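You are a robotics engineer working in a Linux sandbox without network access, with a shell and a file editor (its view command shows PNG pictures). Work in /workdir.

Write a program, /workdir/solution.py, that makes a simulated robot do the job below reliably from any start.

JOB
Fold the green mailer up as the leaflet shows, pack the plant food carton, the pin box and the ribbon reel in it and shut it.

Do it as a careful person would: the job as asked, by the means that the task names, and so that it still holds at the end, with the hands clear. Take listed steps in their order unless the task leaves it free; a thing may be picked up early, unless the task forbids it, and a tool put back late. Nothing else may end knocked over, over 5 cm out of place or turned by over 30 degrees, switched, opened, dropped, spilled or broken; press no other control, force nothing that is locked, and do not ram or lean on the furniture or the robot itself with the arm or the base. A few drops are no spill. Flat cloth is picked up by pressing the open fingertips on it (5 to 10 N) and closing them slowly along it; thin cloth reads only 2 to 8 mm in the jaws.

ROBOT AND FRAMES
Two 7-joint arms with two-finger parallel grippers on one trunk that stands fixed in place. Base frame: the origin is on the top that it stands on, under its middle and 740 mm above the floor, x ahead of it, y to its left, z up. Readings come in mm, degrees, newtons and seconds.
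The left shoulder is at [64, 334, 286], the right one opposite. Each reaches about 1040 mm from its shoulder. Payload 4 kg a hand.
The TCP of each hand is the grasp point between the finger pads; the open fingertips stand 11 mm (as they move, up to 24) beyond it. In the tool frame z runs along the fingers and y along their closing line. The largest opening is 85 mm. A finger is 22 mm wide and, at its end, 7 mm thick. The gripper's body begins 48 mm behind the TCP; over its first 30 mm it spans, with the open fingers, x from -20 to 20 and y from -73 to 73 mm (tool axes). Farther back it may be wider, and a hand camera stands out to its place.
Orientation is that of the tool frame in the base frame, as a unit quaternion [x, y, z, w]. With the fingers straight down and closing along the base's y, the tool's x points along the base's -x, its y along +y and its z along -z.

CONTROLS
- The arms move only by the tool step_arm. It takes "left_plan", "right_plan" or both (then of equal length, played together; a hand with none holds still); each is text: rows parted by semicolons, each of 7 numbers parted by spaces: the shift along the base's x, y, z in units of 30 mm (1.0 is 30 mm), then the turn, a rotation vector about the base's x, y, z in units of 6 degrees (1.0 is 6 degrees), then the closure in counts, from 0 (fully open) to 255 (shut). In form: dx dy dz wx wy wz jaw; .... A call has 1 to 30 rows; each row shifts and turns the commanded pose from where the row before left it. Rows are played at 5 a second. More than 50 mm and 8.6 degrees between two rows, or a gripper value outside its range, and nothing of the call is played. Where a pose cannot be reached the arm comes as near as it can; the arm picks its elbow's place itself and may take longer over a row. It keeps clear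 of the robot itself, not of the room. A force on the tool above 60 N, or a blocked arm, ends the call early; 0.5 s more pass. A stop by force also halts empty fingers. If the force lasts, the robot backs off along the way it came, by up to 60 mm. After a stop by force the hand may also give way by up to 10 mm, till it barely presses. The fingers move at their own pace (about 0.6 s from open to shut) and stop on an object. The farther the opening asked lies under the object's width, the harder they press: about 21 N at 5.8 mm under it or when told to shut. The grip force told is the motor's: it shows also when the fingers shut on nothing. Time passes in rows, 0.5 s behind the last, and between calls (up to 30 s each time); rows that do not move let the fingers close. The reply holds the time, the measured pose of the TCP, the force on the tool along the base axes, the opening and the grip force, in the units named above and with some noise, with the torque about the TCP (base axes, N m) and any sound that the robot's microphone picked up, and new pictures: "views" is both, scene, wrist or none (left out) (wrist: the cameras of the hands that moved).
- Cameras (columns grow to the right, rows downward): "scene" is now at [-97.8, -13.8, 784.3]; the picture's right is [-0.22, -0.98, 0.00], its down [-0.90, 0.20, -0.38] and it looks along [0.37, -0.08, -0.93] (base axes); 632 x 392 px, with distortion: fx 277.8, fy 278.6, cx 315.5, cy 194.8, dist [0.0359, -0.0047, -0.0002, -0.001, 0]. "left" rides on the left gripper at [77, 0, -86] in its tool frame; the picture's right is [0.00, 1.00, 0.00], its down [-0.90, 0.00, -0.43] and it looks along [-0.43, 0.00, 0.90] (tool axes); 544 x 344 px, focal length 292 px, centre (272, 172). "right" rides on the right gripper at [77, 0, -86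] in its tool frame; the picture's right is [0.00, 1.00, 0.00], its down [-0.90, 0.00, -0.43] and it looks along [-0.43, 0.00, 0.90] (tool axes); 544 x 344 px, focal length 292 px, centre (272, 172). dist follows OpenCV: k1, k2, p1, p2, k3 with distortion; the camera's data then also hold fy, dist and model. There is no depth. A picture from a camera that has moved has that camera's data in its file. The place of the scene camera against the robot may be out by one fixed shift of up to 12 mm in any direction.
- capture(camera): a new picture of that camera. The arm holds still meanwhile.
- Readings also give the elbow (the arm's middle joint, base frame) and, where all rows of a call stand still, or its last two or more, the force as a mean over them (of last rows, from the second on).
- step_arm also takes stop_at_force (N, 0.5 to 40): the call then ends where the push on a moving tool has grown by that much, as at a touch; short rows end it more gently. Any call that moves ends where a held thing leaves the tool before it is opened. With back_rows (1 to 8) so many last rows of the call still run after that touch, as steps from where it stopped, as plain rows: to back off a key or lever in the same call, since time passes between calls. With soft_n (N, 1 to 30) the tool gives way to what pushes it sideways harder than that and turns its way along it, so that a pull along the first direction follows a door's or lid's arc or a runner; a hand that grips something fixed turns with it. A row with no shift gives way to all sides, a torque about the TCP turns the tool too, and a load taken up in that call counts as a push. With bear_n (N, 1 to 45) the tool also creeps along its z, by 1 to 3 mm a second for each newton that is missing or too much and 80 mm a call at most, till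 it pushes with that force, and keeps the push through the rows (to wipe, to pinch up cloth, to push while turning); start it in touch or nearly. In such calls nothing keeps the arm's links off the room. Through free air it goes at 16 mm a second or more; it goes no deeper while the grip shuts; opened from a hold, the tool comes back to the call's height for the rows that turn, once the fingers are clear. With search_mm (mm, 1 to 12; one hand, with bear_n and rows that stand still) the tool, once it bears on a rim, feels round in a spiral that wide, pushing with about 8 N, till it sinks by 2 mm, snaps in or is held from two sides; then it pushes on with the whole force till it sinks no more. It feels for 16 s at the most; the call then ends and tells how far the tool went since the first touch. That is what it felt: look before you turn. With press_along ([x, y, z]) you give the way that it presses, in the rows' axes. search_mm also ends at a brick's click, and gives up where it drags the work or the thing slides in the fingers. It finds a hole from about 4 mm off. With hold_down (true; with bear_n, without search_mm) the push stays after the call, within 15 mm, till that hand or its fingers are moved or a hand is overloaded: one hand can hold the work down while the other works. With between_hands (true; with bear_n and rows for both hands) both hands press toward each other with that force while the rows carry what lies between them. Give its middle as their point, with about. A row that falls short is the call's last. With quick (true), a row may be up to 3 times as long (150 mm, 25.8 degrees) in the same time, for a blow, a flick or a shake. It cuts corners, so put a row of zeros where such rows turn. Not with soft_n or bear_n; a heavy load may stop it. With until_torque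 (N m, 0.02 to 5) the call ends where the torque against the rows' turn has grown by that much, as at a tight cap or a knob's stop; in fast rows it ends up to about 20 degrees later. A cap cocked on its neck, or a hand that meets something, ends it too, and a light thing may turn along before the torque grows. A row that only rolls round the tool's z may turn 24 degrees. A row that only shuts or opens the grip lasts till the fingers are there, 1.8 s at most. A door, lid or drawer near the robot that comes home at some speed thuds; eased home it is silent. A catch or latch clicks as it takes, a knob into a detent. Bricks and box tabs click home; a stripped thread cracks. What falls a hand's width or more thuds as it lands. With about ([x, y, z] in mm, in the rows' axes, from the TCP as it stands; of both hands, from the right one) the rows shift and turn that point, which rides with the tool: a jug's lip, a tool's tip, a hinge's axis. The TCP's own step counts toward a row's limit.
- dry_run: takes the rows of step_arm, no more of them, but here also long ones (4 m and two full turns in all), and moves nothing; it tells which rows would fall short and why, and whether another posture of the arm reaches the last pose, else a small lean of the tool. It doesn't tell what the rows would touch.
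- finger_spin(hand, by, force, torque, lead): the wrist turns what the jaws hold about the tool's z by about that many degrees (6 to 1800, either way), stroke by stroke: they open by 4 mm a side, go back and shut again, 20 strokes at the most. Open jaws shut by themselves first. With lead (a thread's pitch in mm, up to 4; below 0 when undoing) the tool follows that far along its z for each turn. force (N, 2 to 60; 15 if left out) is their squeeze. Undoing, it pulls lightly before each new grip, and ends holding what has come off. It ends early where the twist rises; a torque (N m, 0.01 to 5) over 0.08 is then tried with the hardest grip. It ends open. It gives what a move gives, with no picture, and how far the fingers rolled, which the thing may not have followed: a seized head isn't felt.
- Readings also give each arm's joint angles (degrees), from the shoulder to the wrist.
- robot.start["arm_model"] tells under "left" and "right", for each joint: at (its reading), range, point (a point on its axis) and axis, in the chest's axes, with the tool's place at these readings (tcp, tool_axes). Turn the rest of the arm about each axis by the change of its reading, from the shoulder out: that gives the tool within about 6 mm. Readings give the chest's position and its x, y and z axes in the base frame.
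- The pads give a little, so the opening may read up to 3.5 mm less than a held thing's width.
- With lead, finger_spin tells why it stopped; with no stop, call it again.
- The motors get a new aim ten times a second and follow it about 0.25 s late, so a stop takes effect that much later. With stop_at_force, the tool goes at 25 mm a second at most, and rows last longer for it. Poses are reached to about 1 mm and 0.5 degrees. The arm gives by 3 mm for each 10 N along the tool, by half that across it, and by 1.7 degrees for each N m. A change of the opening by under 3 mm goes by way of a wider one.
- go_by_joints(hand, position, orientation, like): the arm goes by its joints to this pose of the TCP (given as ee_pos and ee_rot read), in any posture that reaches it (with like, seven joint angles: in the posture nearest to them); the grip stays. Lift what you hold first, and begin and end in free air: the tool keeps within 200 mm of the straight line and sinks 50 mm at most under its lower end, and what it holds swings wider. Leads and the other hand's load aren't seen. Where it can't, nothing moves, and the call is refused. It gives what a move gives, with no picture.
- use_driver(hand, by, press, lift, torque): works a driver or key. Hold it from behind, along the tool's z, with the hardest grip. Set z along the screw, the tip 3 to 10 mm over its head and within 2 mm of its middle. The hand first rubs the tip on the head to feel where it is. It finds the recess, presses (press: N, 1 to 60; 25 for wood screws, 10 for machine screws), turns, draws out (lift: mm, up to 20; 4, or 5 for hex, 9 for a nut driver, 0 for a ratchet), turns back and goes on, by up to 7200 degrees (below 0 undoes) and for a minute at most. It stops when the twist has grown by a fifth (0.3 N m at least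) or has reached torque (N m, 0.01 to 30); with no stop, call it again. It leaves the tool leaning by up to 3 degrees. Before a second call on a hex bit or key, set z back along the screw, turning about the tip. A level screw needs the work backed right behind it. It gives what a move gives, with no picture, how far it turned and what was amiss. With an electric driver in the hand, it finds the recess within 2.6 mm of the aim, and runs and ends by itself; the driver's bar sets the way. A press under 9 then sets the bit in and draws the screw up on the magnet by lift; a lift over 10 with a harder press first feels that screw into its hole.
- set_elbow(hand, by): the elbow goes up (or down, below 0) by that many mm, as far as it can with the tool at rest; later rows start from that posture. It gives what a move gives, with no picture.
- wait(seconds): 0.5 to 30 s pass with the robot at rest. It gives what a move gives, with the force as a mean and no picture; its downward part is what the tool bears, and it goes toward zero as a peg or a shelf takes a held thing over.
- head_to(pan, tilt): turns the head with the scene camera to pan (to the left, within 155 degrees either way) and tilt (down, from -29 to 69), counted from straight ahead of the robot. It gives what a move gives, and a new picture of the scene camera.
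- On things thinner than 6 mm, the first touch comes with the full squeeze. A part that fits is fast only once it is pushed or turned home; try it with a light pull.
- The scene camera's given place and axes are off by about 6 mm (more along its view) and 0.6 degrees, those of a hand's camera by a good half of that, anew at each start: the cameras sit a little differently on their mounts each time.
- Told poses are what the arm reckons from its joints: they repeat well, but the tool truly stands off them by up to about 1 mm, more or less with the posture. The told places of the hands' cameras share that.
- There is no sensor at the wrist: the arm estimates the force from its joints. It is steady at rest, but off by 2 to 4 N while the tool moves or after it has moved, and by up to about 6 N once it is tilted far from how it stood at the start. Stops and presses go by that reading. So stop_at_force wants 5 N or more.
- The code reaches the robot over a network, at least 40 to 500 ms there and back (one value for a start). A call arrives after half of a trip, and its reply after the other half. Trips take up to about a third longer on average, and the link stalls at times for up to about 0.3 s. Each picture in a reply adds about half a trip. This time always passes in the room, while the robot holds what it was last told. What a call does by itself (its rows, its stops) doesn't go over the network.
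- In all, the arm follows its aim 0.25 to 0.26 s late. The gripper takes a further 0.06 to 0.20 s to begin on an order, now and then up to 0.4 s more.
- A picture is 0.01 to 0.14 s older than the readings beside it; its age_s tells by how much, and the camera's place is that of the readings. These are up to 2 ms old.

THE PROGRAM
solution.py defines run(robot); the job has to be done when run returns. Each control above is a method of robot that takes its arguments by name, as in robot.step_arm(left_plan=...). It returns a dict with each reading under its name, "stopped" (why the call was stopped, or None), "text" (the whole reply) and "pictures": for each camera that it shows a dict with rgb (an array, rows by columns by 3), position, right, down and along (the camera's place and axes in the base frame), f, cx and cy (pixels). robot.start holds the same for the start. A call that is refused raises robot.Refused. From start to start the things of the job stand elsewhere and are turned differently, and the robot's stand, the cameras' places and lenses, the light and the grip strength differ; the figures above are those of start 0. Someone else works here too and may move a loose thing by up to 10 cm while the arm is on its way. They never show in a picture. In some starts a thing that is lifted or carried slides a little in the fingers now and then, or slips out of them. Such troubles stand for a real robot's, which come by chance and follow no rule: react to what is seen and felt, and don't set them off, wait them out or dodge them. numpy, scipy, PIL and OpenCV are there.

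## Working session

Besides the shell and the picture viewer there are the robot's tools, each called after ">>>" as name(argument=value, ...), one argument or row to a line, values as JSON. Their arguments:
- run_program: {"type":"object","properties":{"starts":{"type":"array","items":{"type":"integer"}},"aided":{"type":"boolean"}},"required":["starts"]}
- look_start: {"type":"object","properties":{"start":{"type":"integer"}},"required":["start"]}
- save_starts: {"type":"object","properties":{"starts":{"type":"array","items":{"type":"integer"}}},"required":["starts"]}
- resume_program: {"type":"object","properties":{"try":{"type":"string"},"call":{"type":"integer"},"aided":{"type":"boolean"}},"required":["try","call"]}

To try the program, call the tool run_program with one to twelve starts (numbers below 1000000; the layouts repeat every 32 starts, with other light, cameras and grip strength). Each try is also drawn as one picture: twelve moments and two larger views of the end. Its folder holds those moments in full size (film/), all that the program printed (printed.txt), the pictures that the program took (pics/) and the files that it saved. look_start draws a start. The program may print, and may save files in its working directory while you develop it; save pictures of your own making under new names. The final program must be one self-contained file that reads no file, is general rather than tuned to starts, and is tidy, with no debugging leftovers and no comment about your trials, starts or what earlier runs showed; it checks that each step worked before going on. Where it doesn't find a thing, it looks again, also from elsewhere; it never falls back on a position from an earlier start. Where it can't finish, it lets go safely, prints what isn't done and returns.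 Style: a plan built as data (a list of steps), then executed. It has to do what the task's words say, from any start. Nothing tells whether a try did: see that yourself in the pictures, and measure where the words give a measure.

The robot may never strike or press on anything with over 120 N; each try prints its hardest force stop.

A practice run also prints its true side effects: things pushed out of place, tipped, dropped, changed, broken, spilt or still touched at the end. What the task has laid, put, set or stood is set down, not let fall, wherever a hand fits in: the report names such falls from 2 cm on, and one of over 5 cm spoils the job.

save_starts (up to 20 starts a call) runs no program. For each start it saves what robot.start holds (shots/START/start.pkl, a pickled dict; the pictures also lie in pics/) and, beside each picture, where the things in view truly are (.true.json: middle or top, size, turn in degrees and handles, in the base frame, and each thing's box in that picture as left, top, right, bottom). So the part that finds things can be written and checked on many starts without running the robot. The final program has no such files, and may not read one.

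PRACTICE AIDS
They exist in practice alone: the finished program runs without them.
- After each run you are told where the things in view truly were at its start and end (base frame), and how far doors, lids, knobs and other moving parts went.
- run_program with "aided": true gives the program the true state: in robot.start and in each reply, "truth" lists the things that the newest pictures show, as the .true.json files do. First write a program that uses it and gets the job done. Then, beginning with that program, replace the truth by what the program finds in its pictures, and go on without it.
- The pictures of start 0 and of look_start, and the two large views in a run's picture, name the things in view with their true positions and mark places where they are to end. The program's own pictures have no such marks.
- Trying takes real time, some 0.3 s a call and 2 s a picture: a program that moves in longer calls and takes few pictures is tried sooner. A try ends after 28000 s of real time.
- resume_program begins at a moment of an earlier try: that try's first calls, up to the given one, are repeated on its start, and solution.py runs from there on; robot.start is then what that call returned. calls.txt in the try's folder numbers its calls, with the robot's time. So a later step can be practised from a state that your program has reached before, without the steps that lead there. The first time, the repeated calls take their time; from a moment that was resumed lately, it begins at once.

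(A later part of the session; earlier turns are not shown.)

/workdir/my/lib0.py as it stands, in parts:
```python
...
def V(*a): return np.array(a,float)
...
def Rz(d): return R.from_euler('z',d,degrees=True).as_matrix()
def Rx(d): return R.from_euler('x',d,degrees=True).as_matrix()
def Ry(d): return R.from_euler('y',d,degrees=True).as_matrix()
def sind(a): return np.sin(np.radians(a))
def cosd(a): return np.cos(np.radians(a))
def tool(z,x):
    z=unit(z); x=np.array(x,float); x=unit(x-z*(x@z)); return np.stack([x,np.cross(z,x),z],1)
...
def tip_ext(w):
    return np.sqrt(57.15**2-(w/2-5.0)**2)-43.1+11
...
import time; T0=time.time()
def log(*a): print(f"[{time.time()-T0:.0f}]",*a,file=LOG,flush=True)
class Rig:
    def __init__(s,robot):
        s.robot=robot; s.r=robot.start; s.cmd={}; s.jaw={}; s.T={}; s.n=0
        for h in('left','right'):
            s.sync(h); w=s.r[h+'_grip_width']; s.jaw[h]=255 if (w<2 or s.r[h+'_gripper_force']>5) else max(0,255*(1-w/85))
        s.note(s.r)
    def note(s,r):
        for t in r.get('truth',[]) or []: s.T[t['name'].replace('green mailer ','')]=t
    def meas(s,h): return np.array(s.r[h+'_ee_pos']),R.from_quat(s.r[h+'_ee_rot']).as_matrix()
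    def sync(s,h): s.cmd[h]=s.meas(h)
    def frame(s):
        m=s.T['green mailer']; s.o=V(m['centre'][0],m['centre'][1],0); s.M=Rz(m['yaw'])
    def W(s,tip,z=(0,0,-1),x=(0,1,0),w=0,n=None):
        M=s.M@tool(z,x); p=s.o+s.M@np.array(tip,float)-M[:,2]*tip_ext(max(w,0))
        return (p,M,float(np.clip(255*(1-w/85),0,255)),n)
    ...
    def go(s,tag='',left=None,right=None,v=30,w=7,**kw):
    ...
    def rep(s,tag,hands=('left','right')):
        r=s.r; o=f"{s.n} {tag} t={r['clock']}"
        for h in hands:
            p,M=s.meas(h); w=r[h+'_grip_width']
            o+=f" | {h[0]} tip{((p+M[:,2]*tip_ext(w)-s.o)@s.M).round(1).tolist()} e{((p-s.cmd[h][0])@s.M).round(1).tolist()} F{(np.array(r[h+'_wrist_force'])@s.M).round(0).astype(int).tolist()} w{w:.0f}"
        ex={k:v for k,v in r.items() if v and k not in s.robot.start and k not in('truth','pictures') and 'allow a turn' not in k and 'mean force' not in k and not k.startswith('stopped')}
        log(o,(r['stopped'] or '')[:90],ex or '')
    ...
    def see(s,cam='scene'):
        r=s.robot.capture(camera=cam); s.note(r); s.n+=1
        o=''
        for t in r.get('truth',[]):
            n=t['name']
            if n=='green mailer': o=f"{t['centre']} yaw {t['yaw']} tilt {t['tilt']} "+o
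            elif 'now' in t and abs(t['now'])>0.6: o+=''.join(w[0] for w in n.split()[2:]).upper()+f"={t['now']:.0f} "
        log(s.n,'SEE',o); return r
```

View /workdir/my/a.png

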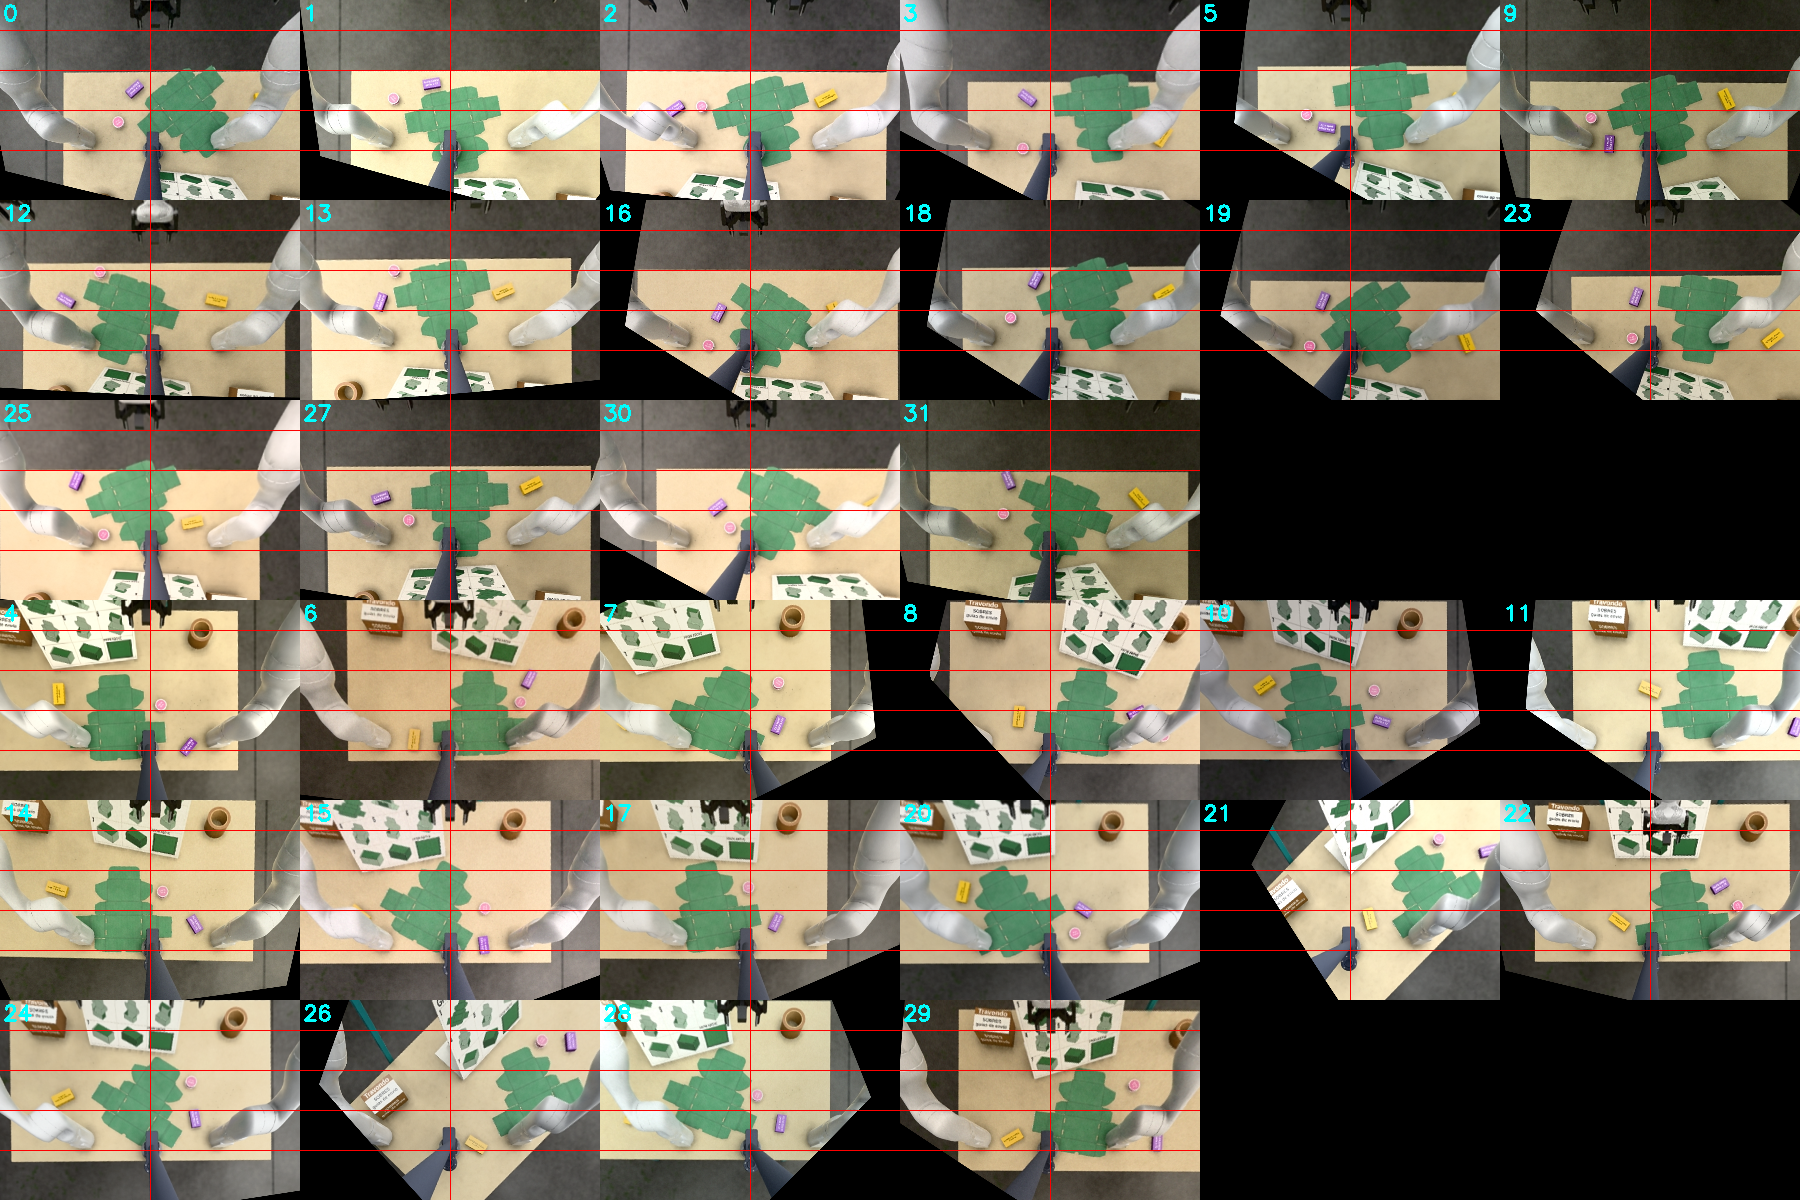

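```bash
cd /workdir
cat > my/fake.py <<'E'
"""kinematic stand-in for the robot: reports reach and clearance margins"""
import numpy as np, pickle, sys, runpy
from scipy.spatial.transform import Rotation as R
SH={'left':np.array([60,330,285.6]),'right':np.array([60,-330,285.6])}
def unit(v): return v/np.linalg.norm(v)
def arm(h,p,M):
    Wc=p-309.4*M[:,2]; d=Wc-SH[h]; D=np.linalg.norm(d); u=d/D
    up=unit(np.array([0,0,1.])-u*u[2]); c=np.clip((420.8**2+D*D-314.3**2)/(2*420.8*D),-1,1)
    E=SH[h]+420.8*(c*u+np.sqrt(1-c*c)*up); f=unit(Wc-E); n=np.cross(up,u)
    q6=np.degrees(np.arccos(np.clip(f@M[:,2],-1,1))); a6=unit(np.cross(f,M[:,2]))
    q5=np.degrees(np.arctan2(np.cross(n,a6)@f,n@a6))
    out=np.cross(M[:,2],a6); q7=np.degrees(np.arctan2(np.cross(out,M[:,0])@M[:,2],out@M[:,0]))
    return D,q5,q6,q7,E,Wc
def spheres(h,p,M,w):
    D,q5,q6,q7,E,Wc=arm(h,p,M); s=w/2
    L=[(0,k*(s+4),8,12) for k in(1,-1)]+[(0,k*(s+18),-28,18) for k in(1,-1)]+[(0,k*48,-62,24) for k in(1,-1)]+[(0,0,z,44) for z in(-100,-135,-170,-205,-240,-275,-309)]+[(72,0,-92,26),(55,25,-165,25),(55,-25,-165,25)]
    L=np.array(L,float); o=[np.c_[p+L[:,:3]@M.T,L[:,3]]]
    for a,b in((Wc,E),(E,SH[h])): o.append(np.c_[np.linspace(a,b,9),np.full(9,48)])
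    return np.vstack(o)
class Fake:
    class Refused(Exception): pass
    def __init__(s,st):
        s.start=pickle.load(open(f'shots/{st}/start.pkl','rb')); s.s=dict(s.start); s.fake=True; s.info=''
    def pose(s,h): return np.array(s.s[h+'_ee_pos']),R.from_quat(s.s[h+'_ee_rot']).as_matrix()
    def step_arm(s,left_plan=None,right_plan=None,**k):
        P={h:[list(map(float,r.split())) for r in t.split(';')] for h,t in(('left',left_plan),('right',right_plan)) if t}
        Q={h:[] for h in P}; gap=[];mast=[];leaf=[]
        for i in range(len(next(iter(P.values())))):
            for h in P:
                r=np.array(P[h][i]); p,M=s.pose(h); p=p+r[:3]*30; M=R.from_rotvec(r[3:6]*6,degrees=True).as_matrix()@M
                s.s[h+'_ee_pos']=p; s.s[h+'_ee_rot']=R.from_matrix(M).as_quat(); s.s[h+'_grip_width']=85*(1-r[6]/255); Q[h].append(arm(h,p,M)[:4])
            A,B=[spheres(h,*s.pose(h),s.s[h+'_grip_width']) for h in SH]
            gap.append((np.linalg.norm(A[:,None,:3]-B[None,:,:3],axis=2)-A[:,None,3]-B[None,:,3]).min())
            C=np.vstack([A,B]); mast.append((np.hypot(C[:,0],C[:,1])-C[:,3]-np.where(C[:,2]-C[:,3]<125,75,25)).min())
            Cl=C[C[:,2]-C[:,3]<270]; leaf.append(((345+0.6*Cl[:,2]-Cl[:,0])/1.17-Cl[:,3]).min() if len(Cl) else 999)
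            s.s['clock']+=0.2
        s.s['clock']=round(s.s['clock']+0.8,1)
        s.info=' '.join(f"{h[0]}:D{min(q[0] for q in Q[h]):.0f} q5 {max((q[1] for q in Q[h]),key=abs):.0f} q6 {min(q[2] for q in Q[h]):.0f}-{max(q[2] for q in Q[h]):.0f} q7 {max((q[3] for q in Q[h]),key=abs):.0f}" for h in P)+f" gap {min(gap):.0f} mast {min(mast):.0f} leaf {min(leaf):.0f}"
        return dict(s.s)
if __name__=='__main__':
    runpy.run_path('solution.py')['run'](Fake(int(sys.argv[1]))); print(open('log.txt').read())
E
python3 - <<'E'
s=open('my/lib0.py').read()
s=s.replace("""        r=s.r; o=f"{s.n} {tag} t={r['clock']}"
""","""        r=s.r; o=f"{s.n} {tag} t={r['clock']:.0f}"
        if s.fake: return log(o,s.robot.info)
""")
s=s.replace("s.robot=robot; ","s.robot=robot; s.fake='Fake' in str(type(robot)); s.o=V(0,0,0); s.M=np.eye(3); ")
s=s.replace("""        r=s.robot.capture(camera=cam);""","""        if s.fake: return
        r=s.robot.capture(camera=cam);""")
s=s.replace("""    def frame(s):
""","""    def frame(s,fake=None):
        if s.fake:
            if fake: s.o=V(fake[0],fake[1],0); s.M=Rz(fake[2])
            return
""")
s=s.replace("""tip{((p+M[:,2]*tip_ext(w)-s.o)@s.M).round(1).tolist()} e{((p-s.cmd[h][0])@s.M).round(1).tolist()} F{(np.array(r[h+'_wrist_force'])@s.M).round(0).astype(int).tolist()} w{w:.0f}\"""","""{f3((p+M[:,2]*tip_ext(w)-s.o)@s.M)} e{f3((p-s.cmd[h][0])@s.M)} F{f3(np.array(r[h+'_wrist_force'])@s.M)} w{w:.0f} q{f3(r[h+'_joint angles'][2:])}\"""")
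s=s.replace("class Rig:","def f3(v): return '('+','.join(str(int(round(x))) for x in v)+')'\nclass Rig:")
s=s.replace('print(f"[{time.time()-T0:.0f}]",*a','print(*a')
open('my/lib0.py','w').write(s)
E
cat > my/ops0.py <<'E'
HAND={1:'left',-1:'right'}
def ori(side=0,front=0,cam=0):
    """top of tool leans to +X by side, to the front by front; camera looks from the front, turned toward +X by cam"""
    z=-unit([np.tan(np.radians(side)),-np.tan(np.radians(front)),1])
    return R.align_vectors([z],[[0,0,-1]])[0].as_matrix()@tool((0,0,-1),(sind(cam),-cosd(cam),0))
def ori2(side=0,front=0,cam=0):
    return Ry(side)@Rx(front)@tool((0,0,-1),(sind(cam),-cosd(cam),0))
def ext(M,n,w=0): return 11*abs(M[:,0]@n)+(6+w/2)*abs(M[:,1]@n)
Z=V(0,0,1)
def T(g,tip,M,w=0,n=None): return g.W(tip,M[:,2],M[:,0],w,n)
def cur(g,h):
    p,M=g.cmd[h]; w=85*(1-g.jaw[h]/255); return (p+M[:,2]*tip_ext(w)-g.o)@g.M,g.M.T@M,w
def up(g,h,z=110):
    t,M,w=cur(g,h); return T(g,(t[0],t[1],max(z,t[2])),M,w)
def hold(g,x,y,M,w=70,press=8):
    z=3+ext(M,Z,w)
    return [T(g,(x,y,110),M,w),T(g,(x,y,z+12),M,w),T(g,(x,y,z-press),M,w,4)]
def flap(g,hinge,out,Rr,M,over=5,top=65):
    hinge=V(*hinge,0); out=V(*out,0)
    def P(u,z,n=None,M=M): return T(g,hinge+out*(u+ext(M,out))+Z*(z+ext(M,Z)),M,0,n)
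    r=Rr-over
    a=[P(Rr+8,110),P(Rr+8,12),P(Rr+6,-2,3),P(r,-2,3),P(r,-2,1)]+[P(r*cosd(a),-2+r*sind(a)) for a in [3,7,12]+list(range(18,top+1,8))]
    return a
def fold(g,hinge,out,Rr,M,to,top=65,r=None,a0=15):
    hinge=V(*hinge,1.5); out=V(*out,0); r=r or Rr-13
    def P(a,r,n=None):
        c=hinge+r*(out*cosd(a)+Z*sind(a))+1.5*(out*sind(a)-Z*cosd(a))
        return T(g,c+out*ext(M,out)+Z*ext(M,Z),M,0,n)
    f=[P(top,Rr+8),P(45,Rr+12),P(a0,Rr+12),P(a0+5,Rr-4)]+[P(a,np.interp(a,[a0+5,70],[Rr-4,r])) for a in np.linspace(a0+15,to,11)]
    b=[P(a,r) for a in np.linspace(to,to*0.6-3,5)[1:]]+[P(to*0.6-8,Rr+25)]
    return f,b
def crease(g,h,name,hinge,out,Rr,M,to,r=None,over=5):
    g.go(name+' lift',**{h:flap(g,hinge,out,Rr,M,over)}); g.see()
    f,b=fold(g,hinge,out,Rr,M,to,r=r)
    g.go(name+' fold',**{h:f}); dwell(g); g.see()
    g.go(name+' back',**{h:b+[]}); g.go('up',**{h:[up(g,h)]}); g.see(h)
def dwell(g,t=3):
    if not g.fake: g.robot.wait(seconds=t); g.n+=1
def front_ear(g,s,to=152):
    h=HAND[s]; M=ori(0,12)
    def P(a,r=34):
        d=V(s*cosd(a),sind(a),0); n=V(s*sind(a),-cosd(a),0)
        return T(g,V(s*90,-59,38)+d*r+n*(1.5+ext(M,n)),M)
    p=P(-22)
    g.go('ear',**{h:[(p[0]+Z*70,*p[1:]),p]+[P(a) for a in np.linspace(-10,to,14)]}); dwell(g); g.see()
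    g.go('back',**{h:[P(a) for a in np.linspace(to,80,5)[1:]]}); g.go('up',**{h:[up(g,h)]}); g.see(h)
E
cat > my/e2.py <<'E'
def run(robot):
    g=Rig(robot); g.frame((252,-53,93))
    g.go('ready',left=[T(g,(150,-120,200),ori(0,10,0))],right=[T(g,(-150,-60,200),ori(0,10,0))])
E
python3 - <<'E'
import pickle,sys,numpy as np
sys.path.insert(0,'my'); from fake import *
for s in [0,1,2,4,8,12,13,21,27,29,31]:
    d=pickle.load(open(f'shots/{s}/start.pkl','rb'))
    print(s,*[ (np.round(d[h+'_ee_pos']).astype(int).tolist(),np.round(d[h+'_ee_rot'],1).tolist(),np.round(d[h+'_joint angles']).astype(int).tolist(),np.round(arm(h,np.array(d[h+'_ee_pos']),R.from_quat(d[h+'_ee_rot']).as_matrix())[1:4]).astype(int).tolist()) for h in SH])
E
```

```text
0 ([376, -10, 278], [0.0, 1.0, 0.0, 0.0], [47, 23, 0, 83, 0, 74, 133], [0, 74, 133]) ([406, -412, 325], [0.0, 1.0, 0.0, 0.0], [52, 23, 92, 98, -23, 84, -137], [0, 77, 166])
1 ([433, 155, 335], [-0.0, 1.0, 0.0, 0.0], [-1, 18, -36, 84, 10, 82, 145], [0, 81, 155]) ([456, -297, 287], [0.0, 1.0, 0.0, 0.0], [-45, 39, -87, 93, 39, 86, 135], [0, 72, -175])
2 ([382, 257, 330], [-0.0, 1.0, -0.0, 0.0], [-51, 30, -97, 98, 30, 86, 131], [0, 77, 167]) ([448, -102, 253], [0.0, 1.0, 0.0, 0.0], [10, 25, -30, 88, 13, 70, 138], [0, 69, -150])
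4 ([427, 620, 274], [0.0, 1.0, 0.0, 0.0], [-29, 23, 14, 84, -6, 74, -136], [0, 74, -142]) ([376, 7, 274], [0.0, 1.0, -0.0, 0.0], [47, 22, 0, 84, 0, 73, 133], [0, 73, -133])
8 ([544, -4, 287], [0.0, 1.0, 0.0, 0.0], [28, 42, -15, 51, 10, 89, 140], [0, 88, 145]) ([413, -629, 278], [0.0, 1.0, 0.0, 0.0], [-32, 22, 12, 84, -5, 74, -136], [0, 74, 140])
12 ([460, 472, 237], [0.0, 1.0, 0.0, 0.0], [17, 25, 53, 97, -21, 68, -139], [0, 64, -161]) ([376, -3, 238], [0.0, 1.0, 0.0, 0.0], [46, 23, 0, 90, 0, 67, 134], [0, 67, -134])
13 ([465, 446, 307], [0.0, 1.0, 0.0, 0.0], [8, 17, 33, 88, -9, 77, -154], [0, 76, -164]) ([373, -52, 331], [0.0, 1.0, 0.0, 0.0], [34, 15, -10, 84, 3, 80, 136], [0, 80, -138])
21 ([542, -38, 322], [0.0, 1.0, 0.0, 0.0], [38, 45, 1, 37, 0, 98, 143], [0, 98, 143]) ([374, -557, 342], [-0.0, 1.0, 0.0, -0.0], [-20, 11, 20, 89, -4, 81, -140], [0, 81, 144])
27 ([428, 168, 262], [0.0, 1.0, 0.0, 0.0], [-9, 21, -45, 96, 16, 70, 141], [0, 68, 156]) ([523, -272, 290], [0.0, 1.0, 0.0, 0.0], [-27, 34, -61, 80, 30, 82, 147], [0, 76, -173])
29 ([376, -26, 255], [-0.0, 1.0, 0.0, 0.0], [36, 26, -18, 83, 8, 72, 124], [0, 71, 131]) ([515, -549, 240], [0.0, 1.0, 0.0, 0.0], [-5, 32, 35, 80, -18, 73, -139], [0, 71, 154])
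31 ([441, 131, 292], [0.0, 1.0, 0.0, 0.0], [6, 20, -30, 87, 10, 75, 143], [0, 74, 152]) ([446, -311, 270], [0.0, 1.0, 0.0, 0.0], [-48, 42, -90, 97, 42, 85, 133], [0, 68, -177])
```

```bash
cd /workdir; cat >> my/ops0.py <<'E'
def ready(g):
    P={}
    for h,s in(('left',1),('right',-1)):
        p,M=g.cmd[h]; d=np.sign(g.r[h+'_joint angles'][6])*s; q=V(400,s*300,330)
        P[h]=[(p+(q-p)*k/3,Rz(60*k*d)@M,0,None) for k in(1,2,3)]
    g.go('ready',w=8.3,**P)
E
cat > my/e2.py <<'E'
def run(robot):
    g=Rig(robot); g.frame((185,0,90)); ready(g)
    Mh=ori(-8,0,-30)
    Mp=ori(0,18,0)
    g.go('hold',left=[T(g,(40,-190,130),Mp)],right=hold(g,0,25,ori(0,0,0)))
    crease(g,'left','front',(35,-56.5),(0,-1),69,Mp,140)
    g.go('up',right=[up(g,'right')]); g.see()
    for s in(1,-1):
        g.frame((250,0,90)); h=HAND[s]; o=HAND[-s]
        g.go('hold',**{h:[T(g,(s*170,-60,130),ori(0,12))],o:hold(g,-s*55,30,ori(-5,20),40)})
        front_ear(g,s)
        crease(g,h,'inner',(s*165.7,0),(s,0),69,ori(0,15),155)
        crease(g,h,'bear',(s*90,85),(s,0),50,ori(0,25),152)
        g.go('up',**{o:[up(g,o)]}); g.see()
E
cat my/lib0.py my/ops0.py my/e2.py > solution.py; python3 my/fake.py 27
```

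```text
1 ready t=6 l:D487 q5 0 q6 68-78 q7 149 r:D492 q5 -0 q6 76-78 q7 -165 gap 304 mast 254 leaf 32
2 hold t=11 l:D484 q5 -11 q6 71-77 q7 -30 r:D347 q5 0 q6 17-75 q7 73 gap 90 mast 41 leaf -29
3 front lift t=16 l:D451 q5 -15 q6 48-68 q7 -32 gap 28 mast 41 leaf -54
4 front fold t=20 l:D396 q5 -20 q6 43-55 q7 -33 gap -31 mast 41 leaf -45
5 front back t=22 l:D405 q5 -19 q6 45-57 q7 -33 gap -26 mast 41 leaf 32
6 up t=23 l:D458 q5 -14 q6 59-59 q7 -34 gap 24 mast 41 leaf 45
7 up t=25 r:D351 q5 -0 q6 22-39 q7 73 gap 19 mast 41 leaf 45
8 hold t=28 l:D396 q5 -13 q6 55-58 q7 -32 r:D370 q5 31 q6 35-52 q7 55 gap 8 mast 95 leaf 33
9 ear t=32 l:D372 q5 -13 q6 37-55 q7 -32 gap 22 mast 141 leaf -28
10 back t=34 l:D373 q5 -13 q6 37-39 q7 -31 gap 24 mast 141 leaf 21
11 up t=35 l:D379 q5 -11 q6 42-51 q7 -31 gap 57 mast 141 leaf 33
12 inner lift t=41 l:D291 q5 -12 q6 24-50 q7 -28 gap 89 mast 141 leaf 19
13 inner fold t=45 l:D294 q5 -15 q6 29-42 q7 -24 gap 47 mast 141 leaf 30
14 inner back t=47 l:D333 q5 -14 q6 38-47 q7 -24 gap 60 mast 141 leaf 33
15 up t=48 l:D347 q5 -9 q6 50-50 q7 -21 gap 137 mast 141 leaf 33
16 bear lift t=54 l:D304 q5 -28 q6 32-54 q7 -22 gap 56 mast 115 leaf 33
17 bear fold t=58 l:D304 q5 -28 q6 35-44 q7 -23 gap 12 mast 95 leaf 33
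18 bear back t=60 l:D343 q5 -27 q6 42-49 q7 -24 gap 18 mast 97 leaf 33
19 up t=61 l:D356 q5 -20 q6 54-54 q7 -27 gap 83 mast 113 leaf 33
20 up t=62 r:D373 q5 28 q6 39-52 q7 27 gap 39 mast 113 leaf 47
21 hold t=65 l:D380 q5 -18 q6 42-59 q7 -39 r:D392 q5 18 q6 53-55 q7 26 gap 41 mast 118 leaf 33
22 ear t=70 r:D372 q5 13 q6 37-55 q7 32 gap 2 mast 140 leaf -28
23 back t=71 r:D373 q5 13 q6 37-39 q7 31 gap 9 mast 140 leaf 21
24 up t=73 r:D379 q5 11 q6 42-51 q7 31 gap 27 mast 140 leaf 33
25 inner lift t=79 r:D291 q5 12 q6 24-50 q7 28 gap 56 mast 140 leaf 19
26 inner fold t=83 r:D294 q5 15 q6 29-42 q7 24 gap 38 mast 140 leaf 30
27 inner back t=85 r:D333 q5 14 q6 38-47 q7 24 gap 51 mast 140 leaf 33
28 up t=86 r:D347 q5 9 q6 50-50 q7 21 gap 105 mast 140 leaf 33
29 bear lift t=91 r:D304 q5 28 q6 32-54 q7 22 gap 48 mast 115 leaf 33
30 bear fold t=95 r:D304 q5 28 q6 35-44 q7 23 gap 1 mast 95 leaf 33
31 bear back t=97 r:D343 q5 27 q6 42-49 q7 24 gap 8 mast 97 leaf 33
32 up t=98 r:D356 q5 20 q6 54-54 q7 27 gap 47 mast 113 leaf 33
33 up t=100 l:D411 q5 -16 q6 46-59 q7 -39 gap 27 mast 113 leaf 47
```

```bash
cd /workdir; python3 - <<'E'
s=open('my/e2.py').read()
s=s.replace("Mp=ori(0,18,0)","Mp=ori(0,22,0)").replace("hold(g,0,25,ori(0,0,0))","hold(g,15,28,ori(0,0,80),30)")
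open('my/e2.py','w').write(s)
E
cat my/lib0.py my/ops0.py my/e2.py > solution.py; python3 my/fake.py 27 | head -8
cat > my/last.sh <<'E'
cd /workdir; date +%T; d=$(ls -d runs/*/ | tail -1); cat $d/log.txt
E
```

```text
1 ready t=6 l:D487 q5 0 q6 68-78 q7 149 r:D492 q5 -0 q6 76-78 q7 -165 gap 304 mast 254 leaf 32
2 hold t=11 l:D487 q5 -12 q6 74-77 q7 -28 r:D361 q5 0 q6 20-75 q7 -6 gap 99 mast 13 leaf -38
3 front lift t=16 l:D465 q5 -17 q6 53-72 q7 -30 gap 55 mast 13 leaf -62
4 front fold t=20 l:D409 q5 -22 q6 47-60 q7 -30 gap -13 mast 13 leaf -53
5 front back t=22 l:D418 q5 -21 q6 50-61 q7 -31 gap -0 mast 13 leaf 23
6 up t=23 l:D471 q5 -16 q6 63-63 q7 -31 gap 57 mast 13 leaf 37
7 up t=25 r:D365 q5 -0 q6 25-42 q7 -6 gap 47 mast 13 leaf 37
8 hold t=29 l:D396 q5 -14 q6 55-61 q7 -30 r:D370 q5 31 q6 35-52 q7 27 gap 50 mast 58 leaf 33
```

>>> run_program(
  starts=[27],
  aided=true,
)

```text
start 27: the program ran to its end; ended at 120 s after 62 calls; force stops 0; side effects: none; picture: runs/012_start27/film.png
truly, at the start (base frame, mm): green mailer middle [252.0, -53.0, 2.0], turned 93.0 degrees; plant food carton middle [298.0, -399.0, 8.0], turned 116.0 degrees; green mailer inside top [248.0, -53.0, 3.0], turned 93.0 degrees; pin box middle [242.0, 330.0, 8.0], turned 108.0 degrees; ribbon reel middle [133.0, 195.0, 8.0], turned 179.0 degrees; green mailer right front ear middle [337.0, 66.0, 2.0], turned to -0.0 degrees (shut 90.0, open 0.0); green mailer right inner wall middle [243.0, 150.0, 2.0], turned to 0.0 degrees (shut 90.0, open 0.0); green mailer right wall top middle [245.0, 113.0, 2.0], turned to 0.0 degrees (shut 90.0, open 0.0); green mailer right outer wall middle [247.0, 75.0, 2.0], turned to -0.0 degrees (shut 90.0, open 0.0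); green mailer front wall middle [343.0, -49.0, 2.0], turned to 0.0 degrees (shut 90.0, open 0.0); green mailer left front ear middle [347.0, -164.0, 2.0], turned to -0.0 degrees (shut 90.0, open 0.0); green mailer left inner wall middle [261.0, -256.0, 2.0], turned to 0.0 degrees (shut 90.0, open 0.0); green mailer right back ear middle [158.0, 58.0, 2.0], turned to 0.0 degrees (shut 90.0, open 0.0); green mailer left wall top middle [260.0, -218.0, 2.0], turned to 0.0 degrees (shut 90.0, open 0.0); green mailer left outer wall middle [258.0, -181.0, 2.0], turned to -0.0 degrees (shut 90.0, open 0.0); green mailer back wall middle [161.0, -57.0, 2.0], turned to -0.0 degrees (shut 90.0, open 0.0)
truly, at the end (base frame, mm): green mailer middle [251.0, -43.0, 2.0], turned 94.0 degrees; plant food carton middle [298.0, -399.0, 8.0], turned 116.0 degrees; green mailer inside top [247.0, -43.0, 3.0], turned 94.0 degrees; pin box middle [242.0, 330.0, 8.0], turned 108.0 degrees; ribbon reel middle [133.0, 195.0, 8.0], turned 179.0 degrees; green mailer right back ear middle [156.0, 44.0, 27.0], turned to 83.4 degrees (shut 90.0, open 0.0); green mailer back wall middle [160.0, -49.0, 2.0], turned to 0.0 degrees (shut 90.0, open 0.0); green mailer right outer wall middle [243.0, 84.0, 4.0], turned to 3.5 degrees (shut 90.0, open 0.0); green mailer right inner wall middle [240.0, 127.0, 40.0], turned to 82.9 degrees (shut 90.0, open 0.0); green mailer right wall top middle [241.0, 122.0, 6.0], turned to 1.0 degrees (shut 90.0, open 0.0); green mailer front wall middle [341.0, -38.0, 2.0], turned to 0.1 degrees (shut 90.0, open 0.0); green mailer left back ear middle [168.0, -164.0, 2.0], turned to 0.0 degrees (shut 90.0, open 0.0); green mailer right front ear middle [333.0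, 77.0, 2.0], turned to 0.0 degrees (shut 90.0, open 0.0); green mailer left outer wall middle [259.0, -171.0, 2.0], turned to 0.0 degrees (shut 90.0, open 0.0); green mailer left wall top middle [261.0, -209.0, 2.0], turned to 5.5 degrees (shut 90.0, open 0.0); green mailer left lid wing middle [77.0, -162.0, 2.0], turned to 0.0 degrees (shut 90.0, open 0.0)
truly, parts that move: green mailer right front ear turns from 90 (shut) to 0 (open) degrees: -0 at the start, -0 to -0 on the way, 0 at the end; green mailer right inner wall turns from 90 (shut) to 0 (open) degrees: 0 at the start, 0 to 146.9 on the way, 82.9 at the end; green mailer right wall top turns from 90 (shut) to 0 (open) degrees: 0 at the start, 0 to 8.7 on the way, 1 at the end; green mailer right outer wall turns from 90 (shut) to 0 (open) degrees: -0 at the start, -0.1 to 19.2 on the way, 3.5 at the end; green mailer front wall turns from 90 (shut) to 0 (open) degrees: 0 at the start, 0 to 0.1 on the way, 0.1 at the end; green mailer left front ear turns from 90 (shut) to 0 (open) degrees: -0 at the start, -0 to -0 on the way, 0 at the end; green mailer left inner wall turns from 90 (shut) to 0 (open) degrees: 0 at the start, 0 to 22.5 on the way, 4.7 at the end; green mailer right back ear turns from 90 (shut) to 0 (open) degrees: 0 at the start, 0 to 147.7 on the way, 83.4 at the end
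```

```bash
sh /workdir/my/last.sh | grep -v ' up t'
```

```text
14:58:52
1 ready t=6 | l (345,-165,318) e(1,1,-1) F(-1,2,0) w85 q(-13,97,1,78,-6) | r (-254,-135,319) e(0,0,0) F(0,0,0) w85 q(-26,97,3,78,-8)  
2 hold t=10 | l (41,-189,130) e(1,1,0) F(-2,-1,0) w0 q(-19,66,0,83,-42) | r (14,28,2) e(-1,0,7) F(-3,1,21) w31 q(-28,127,44,24,-21)  
3 front lift t=15 | l (36,-99,56) e(1,1,0) F(-3,0,0) w0 q(-20,86,-1,63,-46)  
4 SEE [252.0, -53.0, 2.0] yaw 93.0 tilt 0 
5 front fold t=19 | l (34,-30,45) e(0,-5,2) F(-1,-10,5) w0 q(-21,98,-4,53,-49)  
7 SEE [252.0, -53.0, 2.0] yaw 93.0 tilt 0 
8 front back t=24 | l (36,-91,96) e(1,0,0) F(0,1,0) w0 q(-21,86,-2,67,-47)  
10 SEE [252.0, -53.0, 2.0] yaw 93.0 tilt 0 
12 SEE [252.0, -53.0, 2.0] yaw 93.0 tilt 0 
13 hold t=31 | l (171,-60,130) e(1,0,0) F(-1,1,1) w0 q(-20,113,0,55,-40) | r (-58,31,6) e(-3,1,5) F(-5,-1,18) w41 q(-26,126,4,31,-40)  
14 ear t=35 | l (68,-30,38) e(2,1,0) F(-2,0,1) w0 q(-18,110,2,41,-55)  
16 SEE [252.0, -52.0, 2.0] yaw 93.0 tilt 0 
17 back t=40 | l (106,-27,38) e(1,1,0) F(-3,2,1) w0 q(-19,116,2,38,-52)  
19 SEE [252.0, -52.0, 2.0] yaw 92.0 tilt 0 
20 inner lift t=47 | l (210,2,58) e(4,2,3) F(7,0,11) w0 q(-19,128,-1,38,-39)  
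21 SEE [252.0, -53.0, 2.0] yaw 93.0 tilt 0 RIW=51 RWT=6 
22 inner fold t=51 | l (123,1,29) e(1,1,0) F(1,1,1) w0 q(-17,120,-2,36,-47)  
24 SEE [252.0, -53.0, 2.0] yaw 93.0 tilt 0 RIW=147 RWT=8 
25 inner back t=56 | l (183,1,98) e(1,1,1) F(-2,0,0) w0 q(-19,124,-4,46,-40)  
27 SEE [252.0, -53.0, 2.0] yaw 93.0 tilt 0 RIW=83 RWT=1 
28 bear lift t=62 | l (127,89,43) e(7,4,2) F(9,3,9) w0 q(-22,124,-11,39,-44)  
29 SEE [251.0, -53.0, 2.0] yaw 93.0 tilt 0 RBE=50 RIW=82 ROW=19 RWT=2 
30 bear fold t=66 | l (65,86,25) e(1,1,0) F(-2,2,2) w0 q(-21,115,-12,39,-48)  
32 SEE [251.0, -53.0, 2.0] yaw 93.0 tilt 0 RBE=147 ROW=2 RIW=83 RWT=1 
33 bear back t=72 | l (107,86,81) e(1,1,1) F(-1,1,1) w0 q(-24,120,-12,46,-46)  
35 SEE [251.0, -53.0, 2.0] yaw 93.0 tilt 0 RBE=84 RIW=83 ROW=2 RWT=1 
37 SEE [251.0, -53.0, 2.0] yaw 93.0 tilt 0 RBE=84 RIW=83 ROW=2 RWT=1 
38 hold t=76 | l (53,31,6) e(-2,1,5) F(-3,2,12) w42 q(-17,107,-3,44,-55) | r (-171,-59,130) e(-1,0,0) F(0,-1,0) w0 q(-28,117,6,56,-26)  
39 ear t=81 | r (-68,-30,38) e(-1,1,0) F(-2,0,0) w0 q(-25,120,10,38,-46)  
41 SEE [251.0, -53.0, 2.0] yaw 93.0 tilt 0 RBE=84 ROW=2 RWT=1 RIW=83 
42 back t=86 | r (-106,-27,38) e(-1,0,0) F(0,1,1) w0 q(-25,124,11,36,-42)  
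44 SEE [251.0, -53.0, 2.0] yaw 93.0 tilt 0 RBE=84 ROW=3 RWT=1 RIW=83 
45 inner lift t=93 | r (-208,1,56) e(-2,1,1) F(-5,0,2) w0 q(-25,132,11,39,-26)  
46 SEE [251.0, -43.0, 2.0] yaw 94.0 tilt 0 LIW=22 RBE=83 ROW=4 LWT=25 LOW=1 RWT=1 RIW=83 
47 inner fold t=97 | r (-122,1,29) e(-1,1,0) F(-2,1,1) w0 q(-23,128,9,34,-38)  
49 SEE [251.0, -43.0, 2.0] yaw 94.0 tilt 0 LWT=6 RBE=83 LIW=5 ROW=4 RWT=1 RIW=83 
50 inner back t=102 | r (-183,1,98) e(-1,1,0) F(-2,0,-1) w0 q(-28,128,6,47,-26)  
52 SEE [251.0, -43.0, 2.0] yaw 94.0 tilt 0 RBE=83 ROW=4 RWT=1 LIW=5 RIW=83 LWT=6 
53 bear lift t=108 | r (-121,85,41) e(-1,0,0) F(-1,-1,0) w0 q(-29,133,3,37,-38)  
54 SEE [251.0, -43.0, 2.0] yaw 94.0 tilt 0 RBE=83 ROW=4 LWT=6 LIW=5 RWT=1 RIW=83 
55 bear fold t=112 | r (-65,85,25) e(-1,0,0) F(0,-1,0) w0 q(-31,128,5,36,-47)  
57 SEE [251.0, -43.0, 2.0] yaw 94.0 tilt 0 RBE=83 ROW=4 RWT=1 LWT=6 RIW=83 
58 bear back t=118 | r (-107,86,80) e(-1,1,0) F(-1,-1,0) w0 q(-37,130,3,45,-42)  
60 SEE [251.0, -43.0, 2.0] yaw 94.0 tilt 0 RBE=83 ROW=4 RWT=1 RIW=83 LWT=6 
62 SEE [251.0, -43.0, 2.0] yaw 94.0 tilt 0 RBE=83 ROW=4 RIW=83 RWT=1 LWT=6 
```

```bash
cd /workdir
cat >> my/ops0.py <<'E'
def press(g,h,N=25):
    for i in range(3):
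        f=g.r[h+'_wrist_force'][2]
        if g.fake or abs(f-N)<4: return
        p,M=g.cmd[h]; g.go('press',**{h:[(p-Z*np.clip((N-f)/2.6,-5,5),M,g.jaw[h],2)]})
def lift(g,h,name,hinge,out,Rr,M,top=62,over=3):
    hinge=V(*hinge,0); out=V(*out,0)
    def P(u,z,n=None): return T(g,hinge+out*(u+ext(M,out))+Z*(z+ext(M,Z)),M,0,n)
    g.go(name+' feel',**{h:[P(Rr+8,100),P(Rr+8,12),P(Rr+6,-2,3),P(Rr-4,-2,4)]})
    p,N=g.meas(h); u=((p+N[:,2]*tip_ext(0)-g.o)@g.M-hinge)@out-ext(M,out); log('edge',round(u,1))
    r=u-over
    g.go(name+' lift',**{h:[P(r,-2)]+[P(r*cosd(a),-2+r*sind(a)+2*sind(a)) for a in [3,7,12]+list(np.linspace(18,top,7))]}); g.see()
def crease(g,h,name,hinge,out,Rr,M,to,hinge2=None,M2=None):
    lift(g,h,name,hinge,out,Rr,M)
    f0,b=fold(g,hinge,out,Rr,M,to)
    f,b=fold(g,hinge2 or hinge,out,Rr,M if M2 is None else M2,to)
    g.go(name+' fold',**{h:f0[:2]+f[1:]}); dwell(g); g.see()
    g.go(name+' back',**{h:b+[(b[-1][0]+Z*20,*b[-1][1:])]})
def drag(g,h,at,goal,M,N=15,v=10):
    g.go('hold',**{h:hold(g,*at,M,85,N/3)}); press(g,h,N)
    t,M,w=cur(g,h); o0=g.o.copy(); a0=np.degrees(np.arctan2(g.M[1,0],g.M[0,0])); W=[]
    for k in np.linspace(0,1,5)[1:]:
        g.o=o0+(V(*goal[:2],0)-o0)*k; g.M=Rz(a0+(goal[2]-a0)*k); W.append(T(g,t,M,w))
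    g.go('drag',v=v,**{h:W}); g.see(); g.frame()
E
cat > my/e2.py <<'E'
def run(robot):
    g=Rig(robot); g.frame((252,-53,93)); ready(g)
    drag(g,'right',(0,10),(215,-25,90),ori(0,0),10,10)
    g.go('up',right=[up(g,'right',20)])
    drag(g,'right',(0,10),(182,0,90),ori(0,0),20,10)
    g.go('up',right=[up(g,'right',20)])
    for s in(1,-1):
        g.frame(); h=HAND[s]; o=HAND[-s]
        g.go('hold',**{h:[T(g,(s*150,-140,130),ori(0,0))],o:hold(g,-s*50,28,ori(0,4),60)}); press(g,o)
        if s==1: crease(g,h,'front',(-25,-56.5),(0,-1),69,ori(8,0),142,(72,-56.5),ori(15,15))
        front_ear(g,s,158)
        crease(g,h,'bear',(s*90,75),(s,0),50,ori(0,30),160,None,ori(s*8,30))
        lift(g,h,'inner',(s*169.2,0),(s,0),66,ori(0,22),70)
        t,M,w=cur(g,h); g.go('up',**{h:[T(g,t+V(s*6,0,10),M),T(g,t+V(s*10,0,60),M)]})
        g.go('up',**{o:[up(g,o)]}); g.see(); g.see(o)
E
cat my/lib0.py my/ops0.py my/e2.py > solution.py; python3 my/fake.py 27 | grep -v -E 'edge| up '
```

```text
1 ready t=6 l:D487 q5 0 q6 68-78 q7 149 r:D492 q5 -0 q6 76-78 q7 -165 gap 304 mast 254 leaf 32
2 hold t=10 r:D333 q5 0 q6 15-75 q7 54 gap 251 mast 129 leaf 53
3 drag t=13 r:D333 q5 -0 q6 15-16 q7 65 gap 265 mast 88 leaf 57
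5 hold t=17 r:D339 q5 -0 q6 15-37 q7 65 gap 244 mast 88 leaf 83
6 drag t=19 r:D340 q5 -0 q6 15-17 q7 71 gap 251 mast 53 leaf 87
8 hold t=23 l:D365 q5 0 q6 43-74 q7 -34 r:D306 q5 16 q6 14-38 q7 68 gap 115 mast 51 leaf 59
9 front feel t=27 l:D374 q5 -15 q6 20-42 q7 -43 gap 24 mast 51 leaf -11
10 front lift t=30 l:D391 q5 -15 q6 20-26 q7 -46 gap -9 mast 51 leaf -0
11 front fold t=35 l:D296 q5 -49 q6 28-41 q7 -46 gap -2 mast 51 leaf -36
12 front back t=37 l:D307 q5 -44 q6 30-47 q7 -9 gap 32 mast 51 leaf 41
13 ear t=42 l:D321 q5 -22 q6 31-49 q7 -36 gap 19 mast 51 leaf 31
14 back t=44 l:D324 q5 -17 q6 31-33 q7 -35 gap 24 mast 51 leaf 80
16 bear feel t=49 l:D278 q5 -39 q6 31-51 q7 -32 gap 48 mast 51 leaf 109
17 bear lift t=52 l:D287 q5 -39 q6 32-41 q7 -15 gap 34 mast 51 leaf 109
18 bear fold t=56 l:D252 q5 -48 q6 31-43 q7 -17 gap -10 mast 43 leaf 119
19 bear back t=58 l:D292 q5 -47 q6 37-48 q7 -13 gap 0 mast 46 leaf 121
20 inner feel t=62 l:D262 q5 -30 q6 24-49 q7 -13 gap 68 mast 51 leaf 62
21 inner lift t=65 l:D266 q5 -19 q6 25-40 q7 -14 gap 123 mast 51 leaf 62
24 hold t=72 l:D306 q5 -16 q6 14-50 q7 -63 r:D338 q5 5 q6 39-43 q7 59 gap 83 mast 51 leaf 59
25 ear t=77 r:D321 q5 17 q6 31-49 q7 36 gap 19 mast 51 leaf 31
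26 back t=78 r:D324 q5 17 q6 31-33 q7 35 gap 24 mast 51 leaf 80
28 bear feel t=83 r:D278 q5 39 q6 31-51 q7 32 gap 48 mast 51 leaf 109
29 bear lift t=86 r:D287 q5 39 q6 32-41 q7 15 gap 34 mast 51 leaf 109
30 bear fold t=91 r:D252 q5 48 q6 31-43 q7 17 gap -10 mast 43 leaf 119
31 bear back t=93 r:D292 q5 47 q6 37-48 q7 13 gap 0 mast 46 leaf 121
32 inner feel t=97 r:D262 q5 30 q6 24-49 q7 13 gap 68 mast 51 leaf 62
33 inner lift t=100 r:D266 q5 19 q6 25-40 q7 14 gap 123 mast 51 leaf 62
```

```bash
cd /workdir; sed -i 's/hold(g,-s\*50,28,ori(0,4),60)/hold(g,-s*66,32,ori(0,3),60)/; s/(-25,-56.5),(0,-1),69,ori(8,0)/(-20,-56.5),(0,-1),69,ori(12,0)/' my/e2.py; cat my/lib0.py my/ops0.py my/e2.py > solution.py; python3 my/fake.py 27 | grep -E 'gap (-|[0-9] )'
```

```text
18 bear fold t=56 l:D252 q5 -48 q6 31-43 q7 -17 gap 2 mast 43 leaf 119
30 bear fold t=91 r:D252 q5 48 q6 31-43 q7 17 gap 2 mast 43 leaf 119
```

>>> run_program(
  starts=[27],
  aided=true,
)

```text
start 27: the program ran to its end; ended at 116 s after 60 calls; force stops 0; side effects: none; picture: runs/013_start27/film.png
truly, at the start (base frame, mm): green mailer middle [252.0, -53.0, 2.0], turned 93.0 degrees; plant food carton middle [298.0, -399.0, 8.0], turned 116.0 degrees; green mailer inside top [248.0, -53.0, 3.0], turned 93.0 degrees; pin box middle [242.0, 330.0, 8.0], turned 108.0 degrees; ribbon reel middle [133.0, 195.0, 8.0], turned 179.0 degrees; green mailer right front ear middle [337.0, 66.0, 2.0], turned to -0.0 degrees (shut 90.0, open 0.0); green mailer right inner wall middle [243.0, 150.0, 2.0], turned to 0.0 degrees (shut 90.0, open 0.0); green mailer right wall top middle [245.0, 113.0, 2.0], turned to 0.0 degrees (shut 90.0, open 0.0); green mailer right outer wall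 middle [247.0, 75.0, 2.0], turned to -0.0 degrees (shut 90.0, open 0.0); green mailer front wall middle [343.0, -49.0, 2.0], turned to 0.0 degrees (shut 90.0, open 0.0); green mailer left front ear middle [347.0, -164.0, 2.0], turned to -0.0 degrees (shut 90.0, open 0.0); green mailer left inner wall middle [261.0, -256.0, 2.0], turned to 0.0 degrees (shut 90.0, open 0.0); green mailer right back ear middle [158.0, 58.0, 2.0], turned to 0.0 degrees (shut 90.0, open 0.0); green mailer left wall top middle [260.0, -218.0, 2.0], turned to 0.0 degrees (shut 90.0, open 0.0); green mailer left outer wall middle [258.0, -181.0, 2.0], turned to -0.0 degrees (shut 90.0, open 0.0); green mailer back wall middle [161.0, -57.0, 2.0], turned to -0.0 degrees (shut 90.0, open 0.0)
truly, at the end (base frame, mm): green mailer middle [193.0, -14.0, 2.0], turned 92.0 degrees; plant food carton middle [298.0, -399.0, 8.0], turned 116.0 degrees; green mailer inside top [189.0, -15.0, 3.0], turned 92.0 degrees; pin box middle [242.0, 330.0, 8.0], turned 108.0 degrees; ribbon reel middle [108.0, 198.0, 8.0], turned -172.0 degrees; green mailer right back ear middle [101.0, 74.0, 27.0], turned to 88.8 degrees (shut 90.0, open 0.0); green mailer right outer wall middle [190.0, 114.0, 2.0], turned to 0.0 degrees (shut 90.0, open 0.0); green mailer back wall middle [102.0, -17.0, 2.0], turned to 0.0 degrees (shut 90.0, open 0.0); green mailer right wall top middle [189.0, 151.0, 2.0], turned to 0.6 degrees (shut 90.0, open 0.0); green mailer left inner wall middle [199.0, -214.0, 17.0], turned to 27.0 degrees (shut 90.0, open 0.0); green mailer right inner wall middle [188.0, 185.0, 18.0], turned to 27.3 degrees (shut 90.0, open 0.0); green mailer front wall middle [284.0, -12.0, 2.0], turned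 to 0.0 degrees (shut 90.0, open 0.0); green mailer left wall top middle [198.0, -180.0, 2.0], turned to 0.6 degrees (shut 90.0, open 0.0); green mailer right lid wing middle [10.0, 88.0, 2.0], turned to 0.2 degrees (shut 90.0, open 0.0); green mailer left outer wall middle [197.0, -142.0, 2.0], turned to 0.0 degrees (shut 90.0, open 0.0); green mailer left back ear middle [106.0, -108.0, 27.0], turned to 87.6 degrees (shut 90.0, open 0.0)
truly, parts that move: green mailer right front ear turns from 90 (shut) to 0 (open) degrees: -0 at the start, -0 to 0.3 on the way, 0.2 at the end; green mailer right inner wall turns from 90 (shut) to 0 (open) degrees: 0 at the start, 0 to 62 on the way, 27.3 at the end; green mailer right wall top turns from 90 (shut) to 0 (open) degrees: 0 at the start, -0.1 to 5.9 on the way, 0.6 at the end; green mailer right outer wall turns from 90 (shut) to 0 (open) degrees: -0 at the start, -0.1 to 0.1 on the way, 0 at the end; green mailer front wall turns from 90 (shut) to 0 (open) degrees: 0 at the start, 0 to 0.2 on the way, 0 at the end; green mailer left front ear turns from 90 (shut) to 0 (open) degrees: -0 at the start, -0 to 0.4 on the way, 0.3 at the end; green mailer left inner wall turns from 90 (shut) to 0 (open) degrees: 0 at the start, 0 to 61.2 on the way, 27 at the end; green mailer right back ear turns from 90 (shut) to 0 (open) degrees: 0 at the start, 0 to 156.3 on the way, 88.8 at the end
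```

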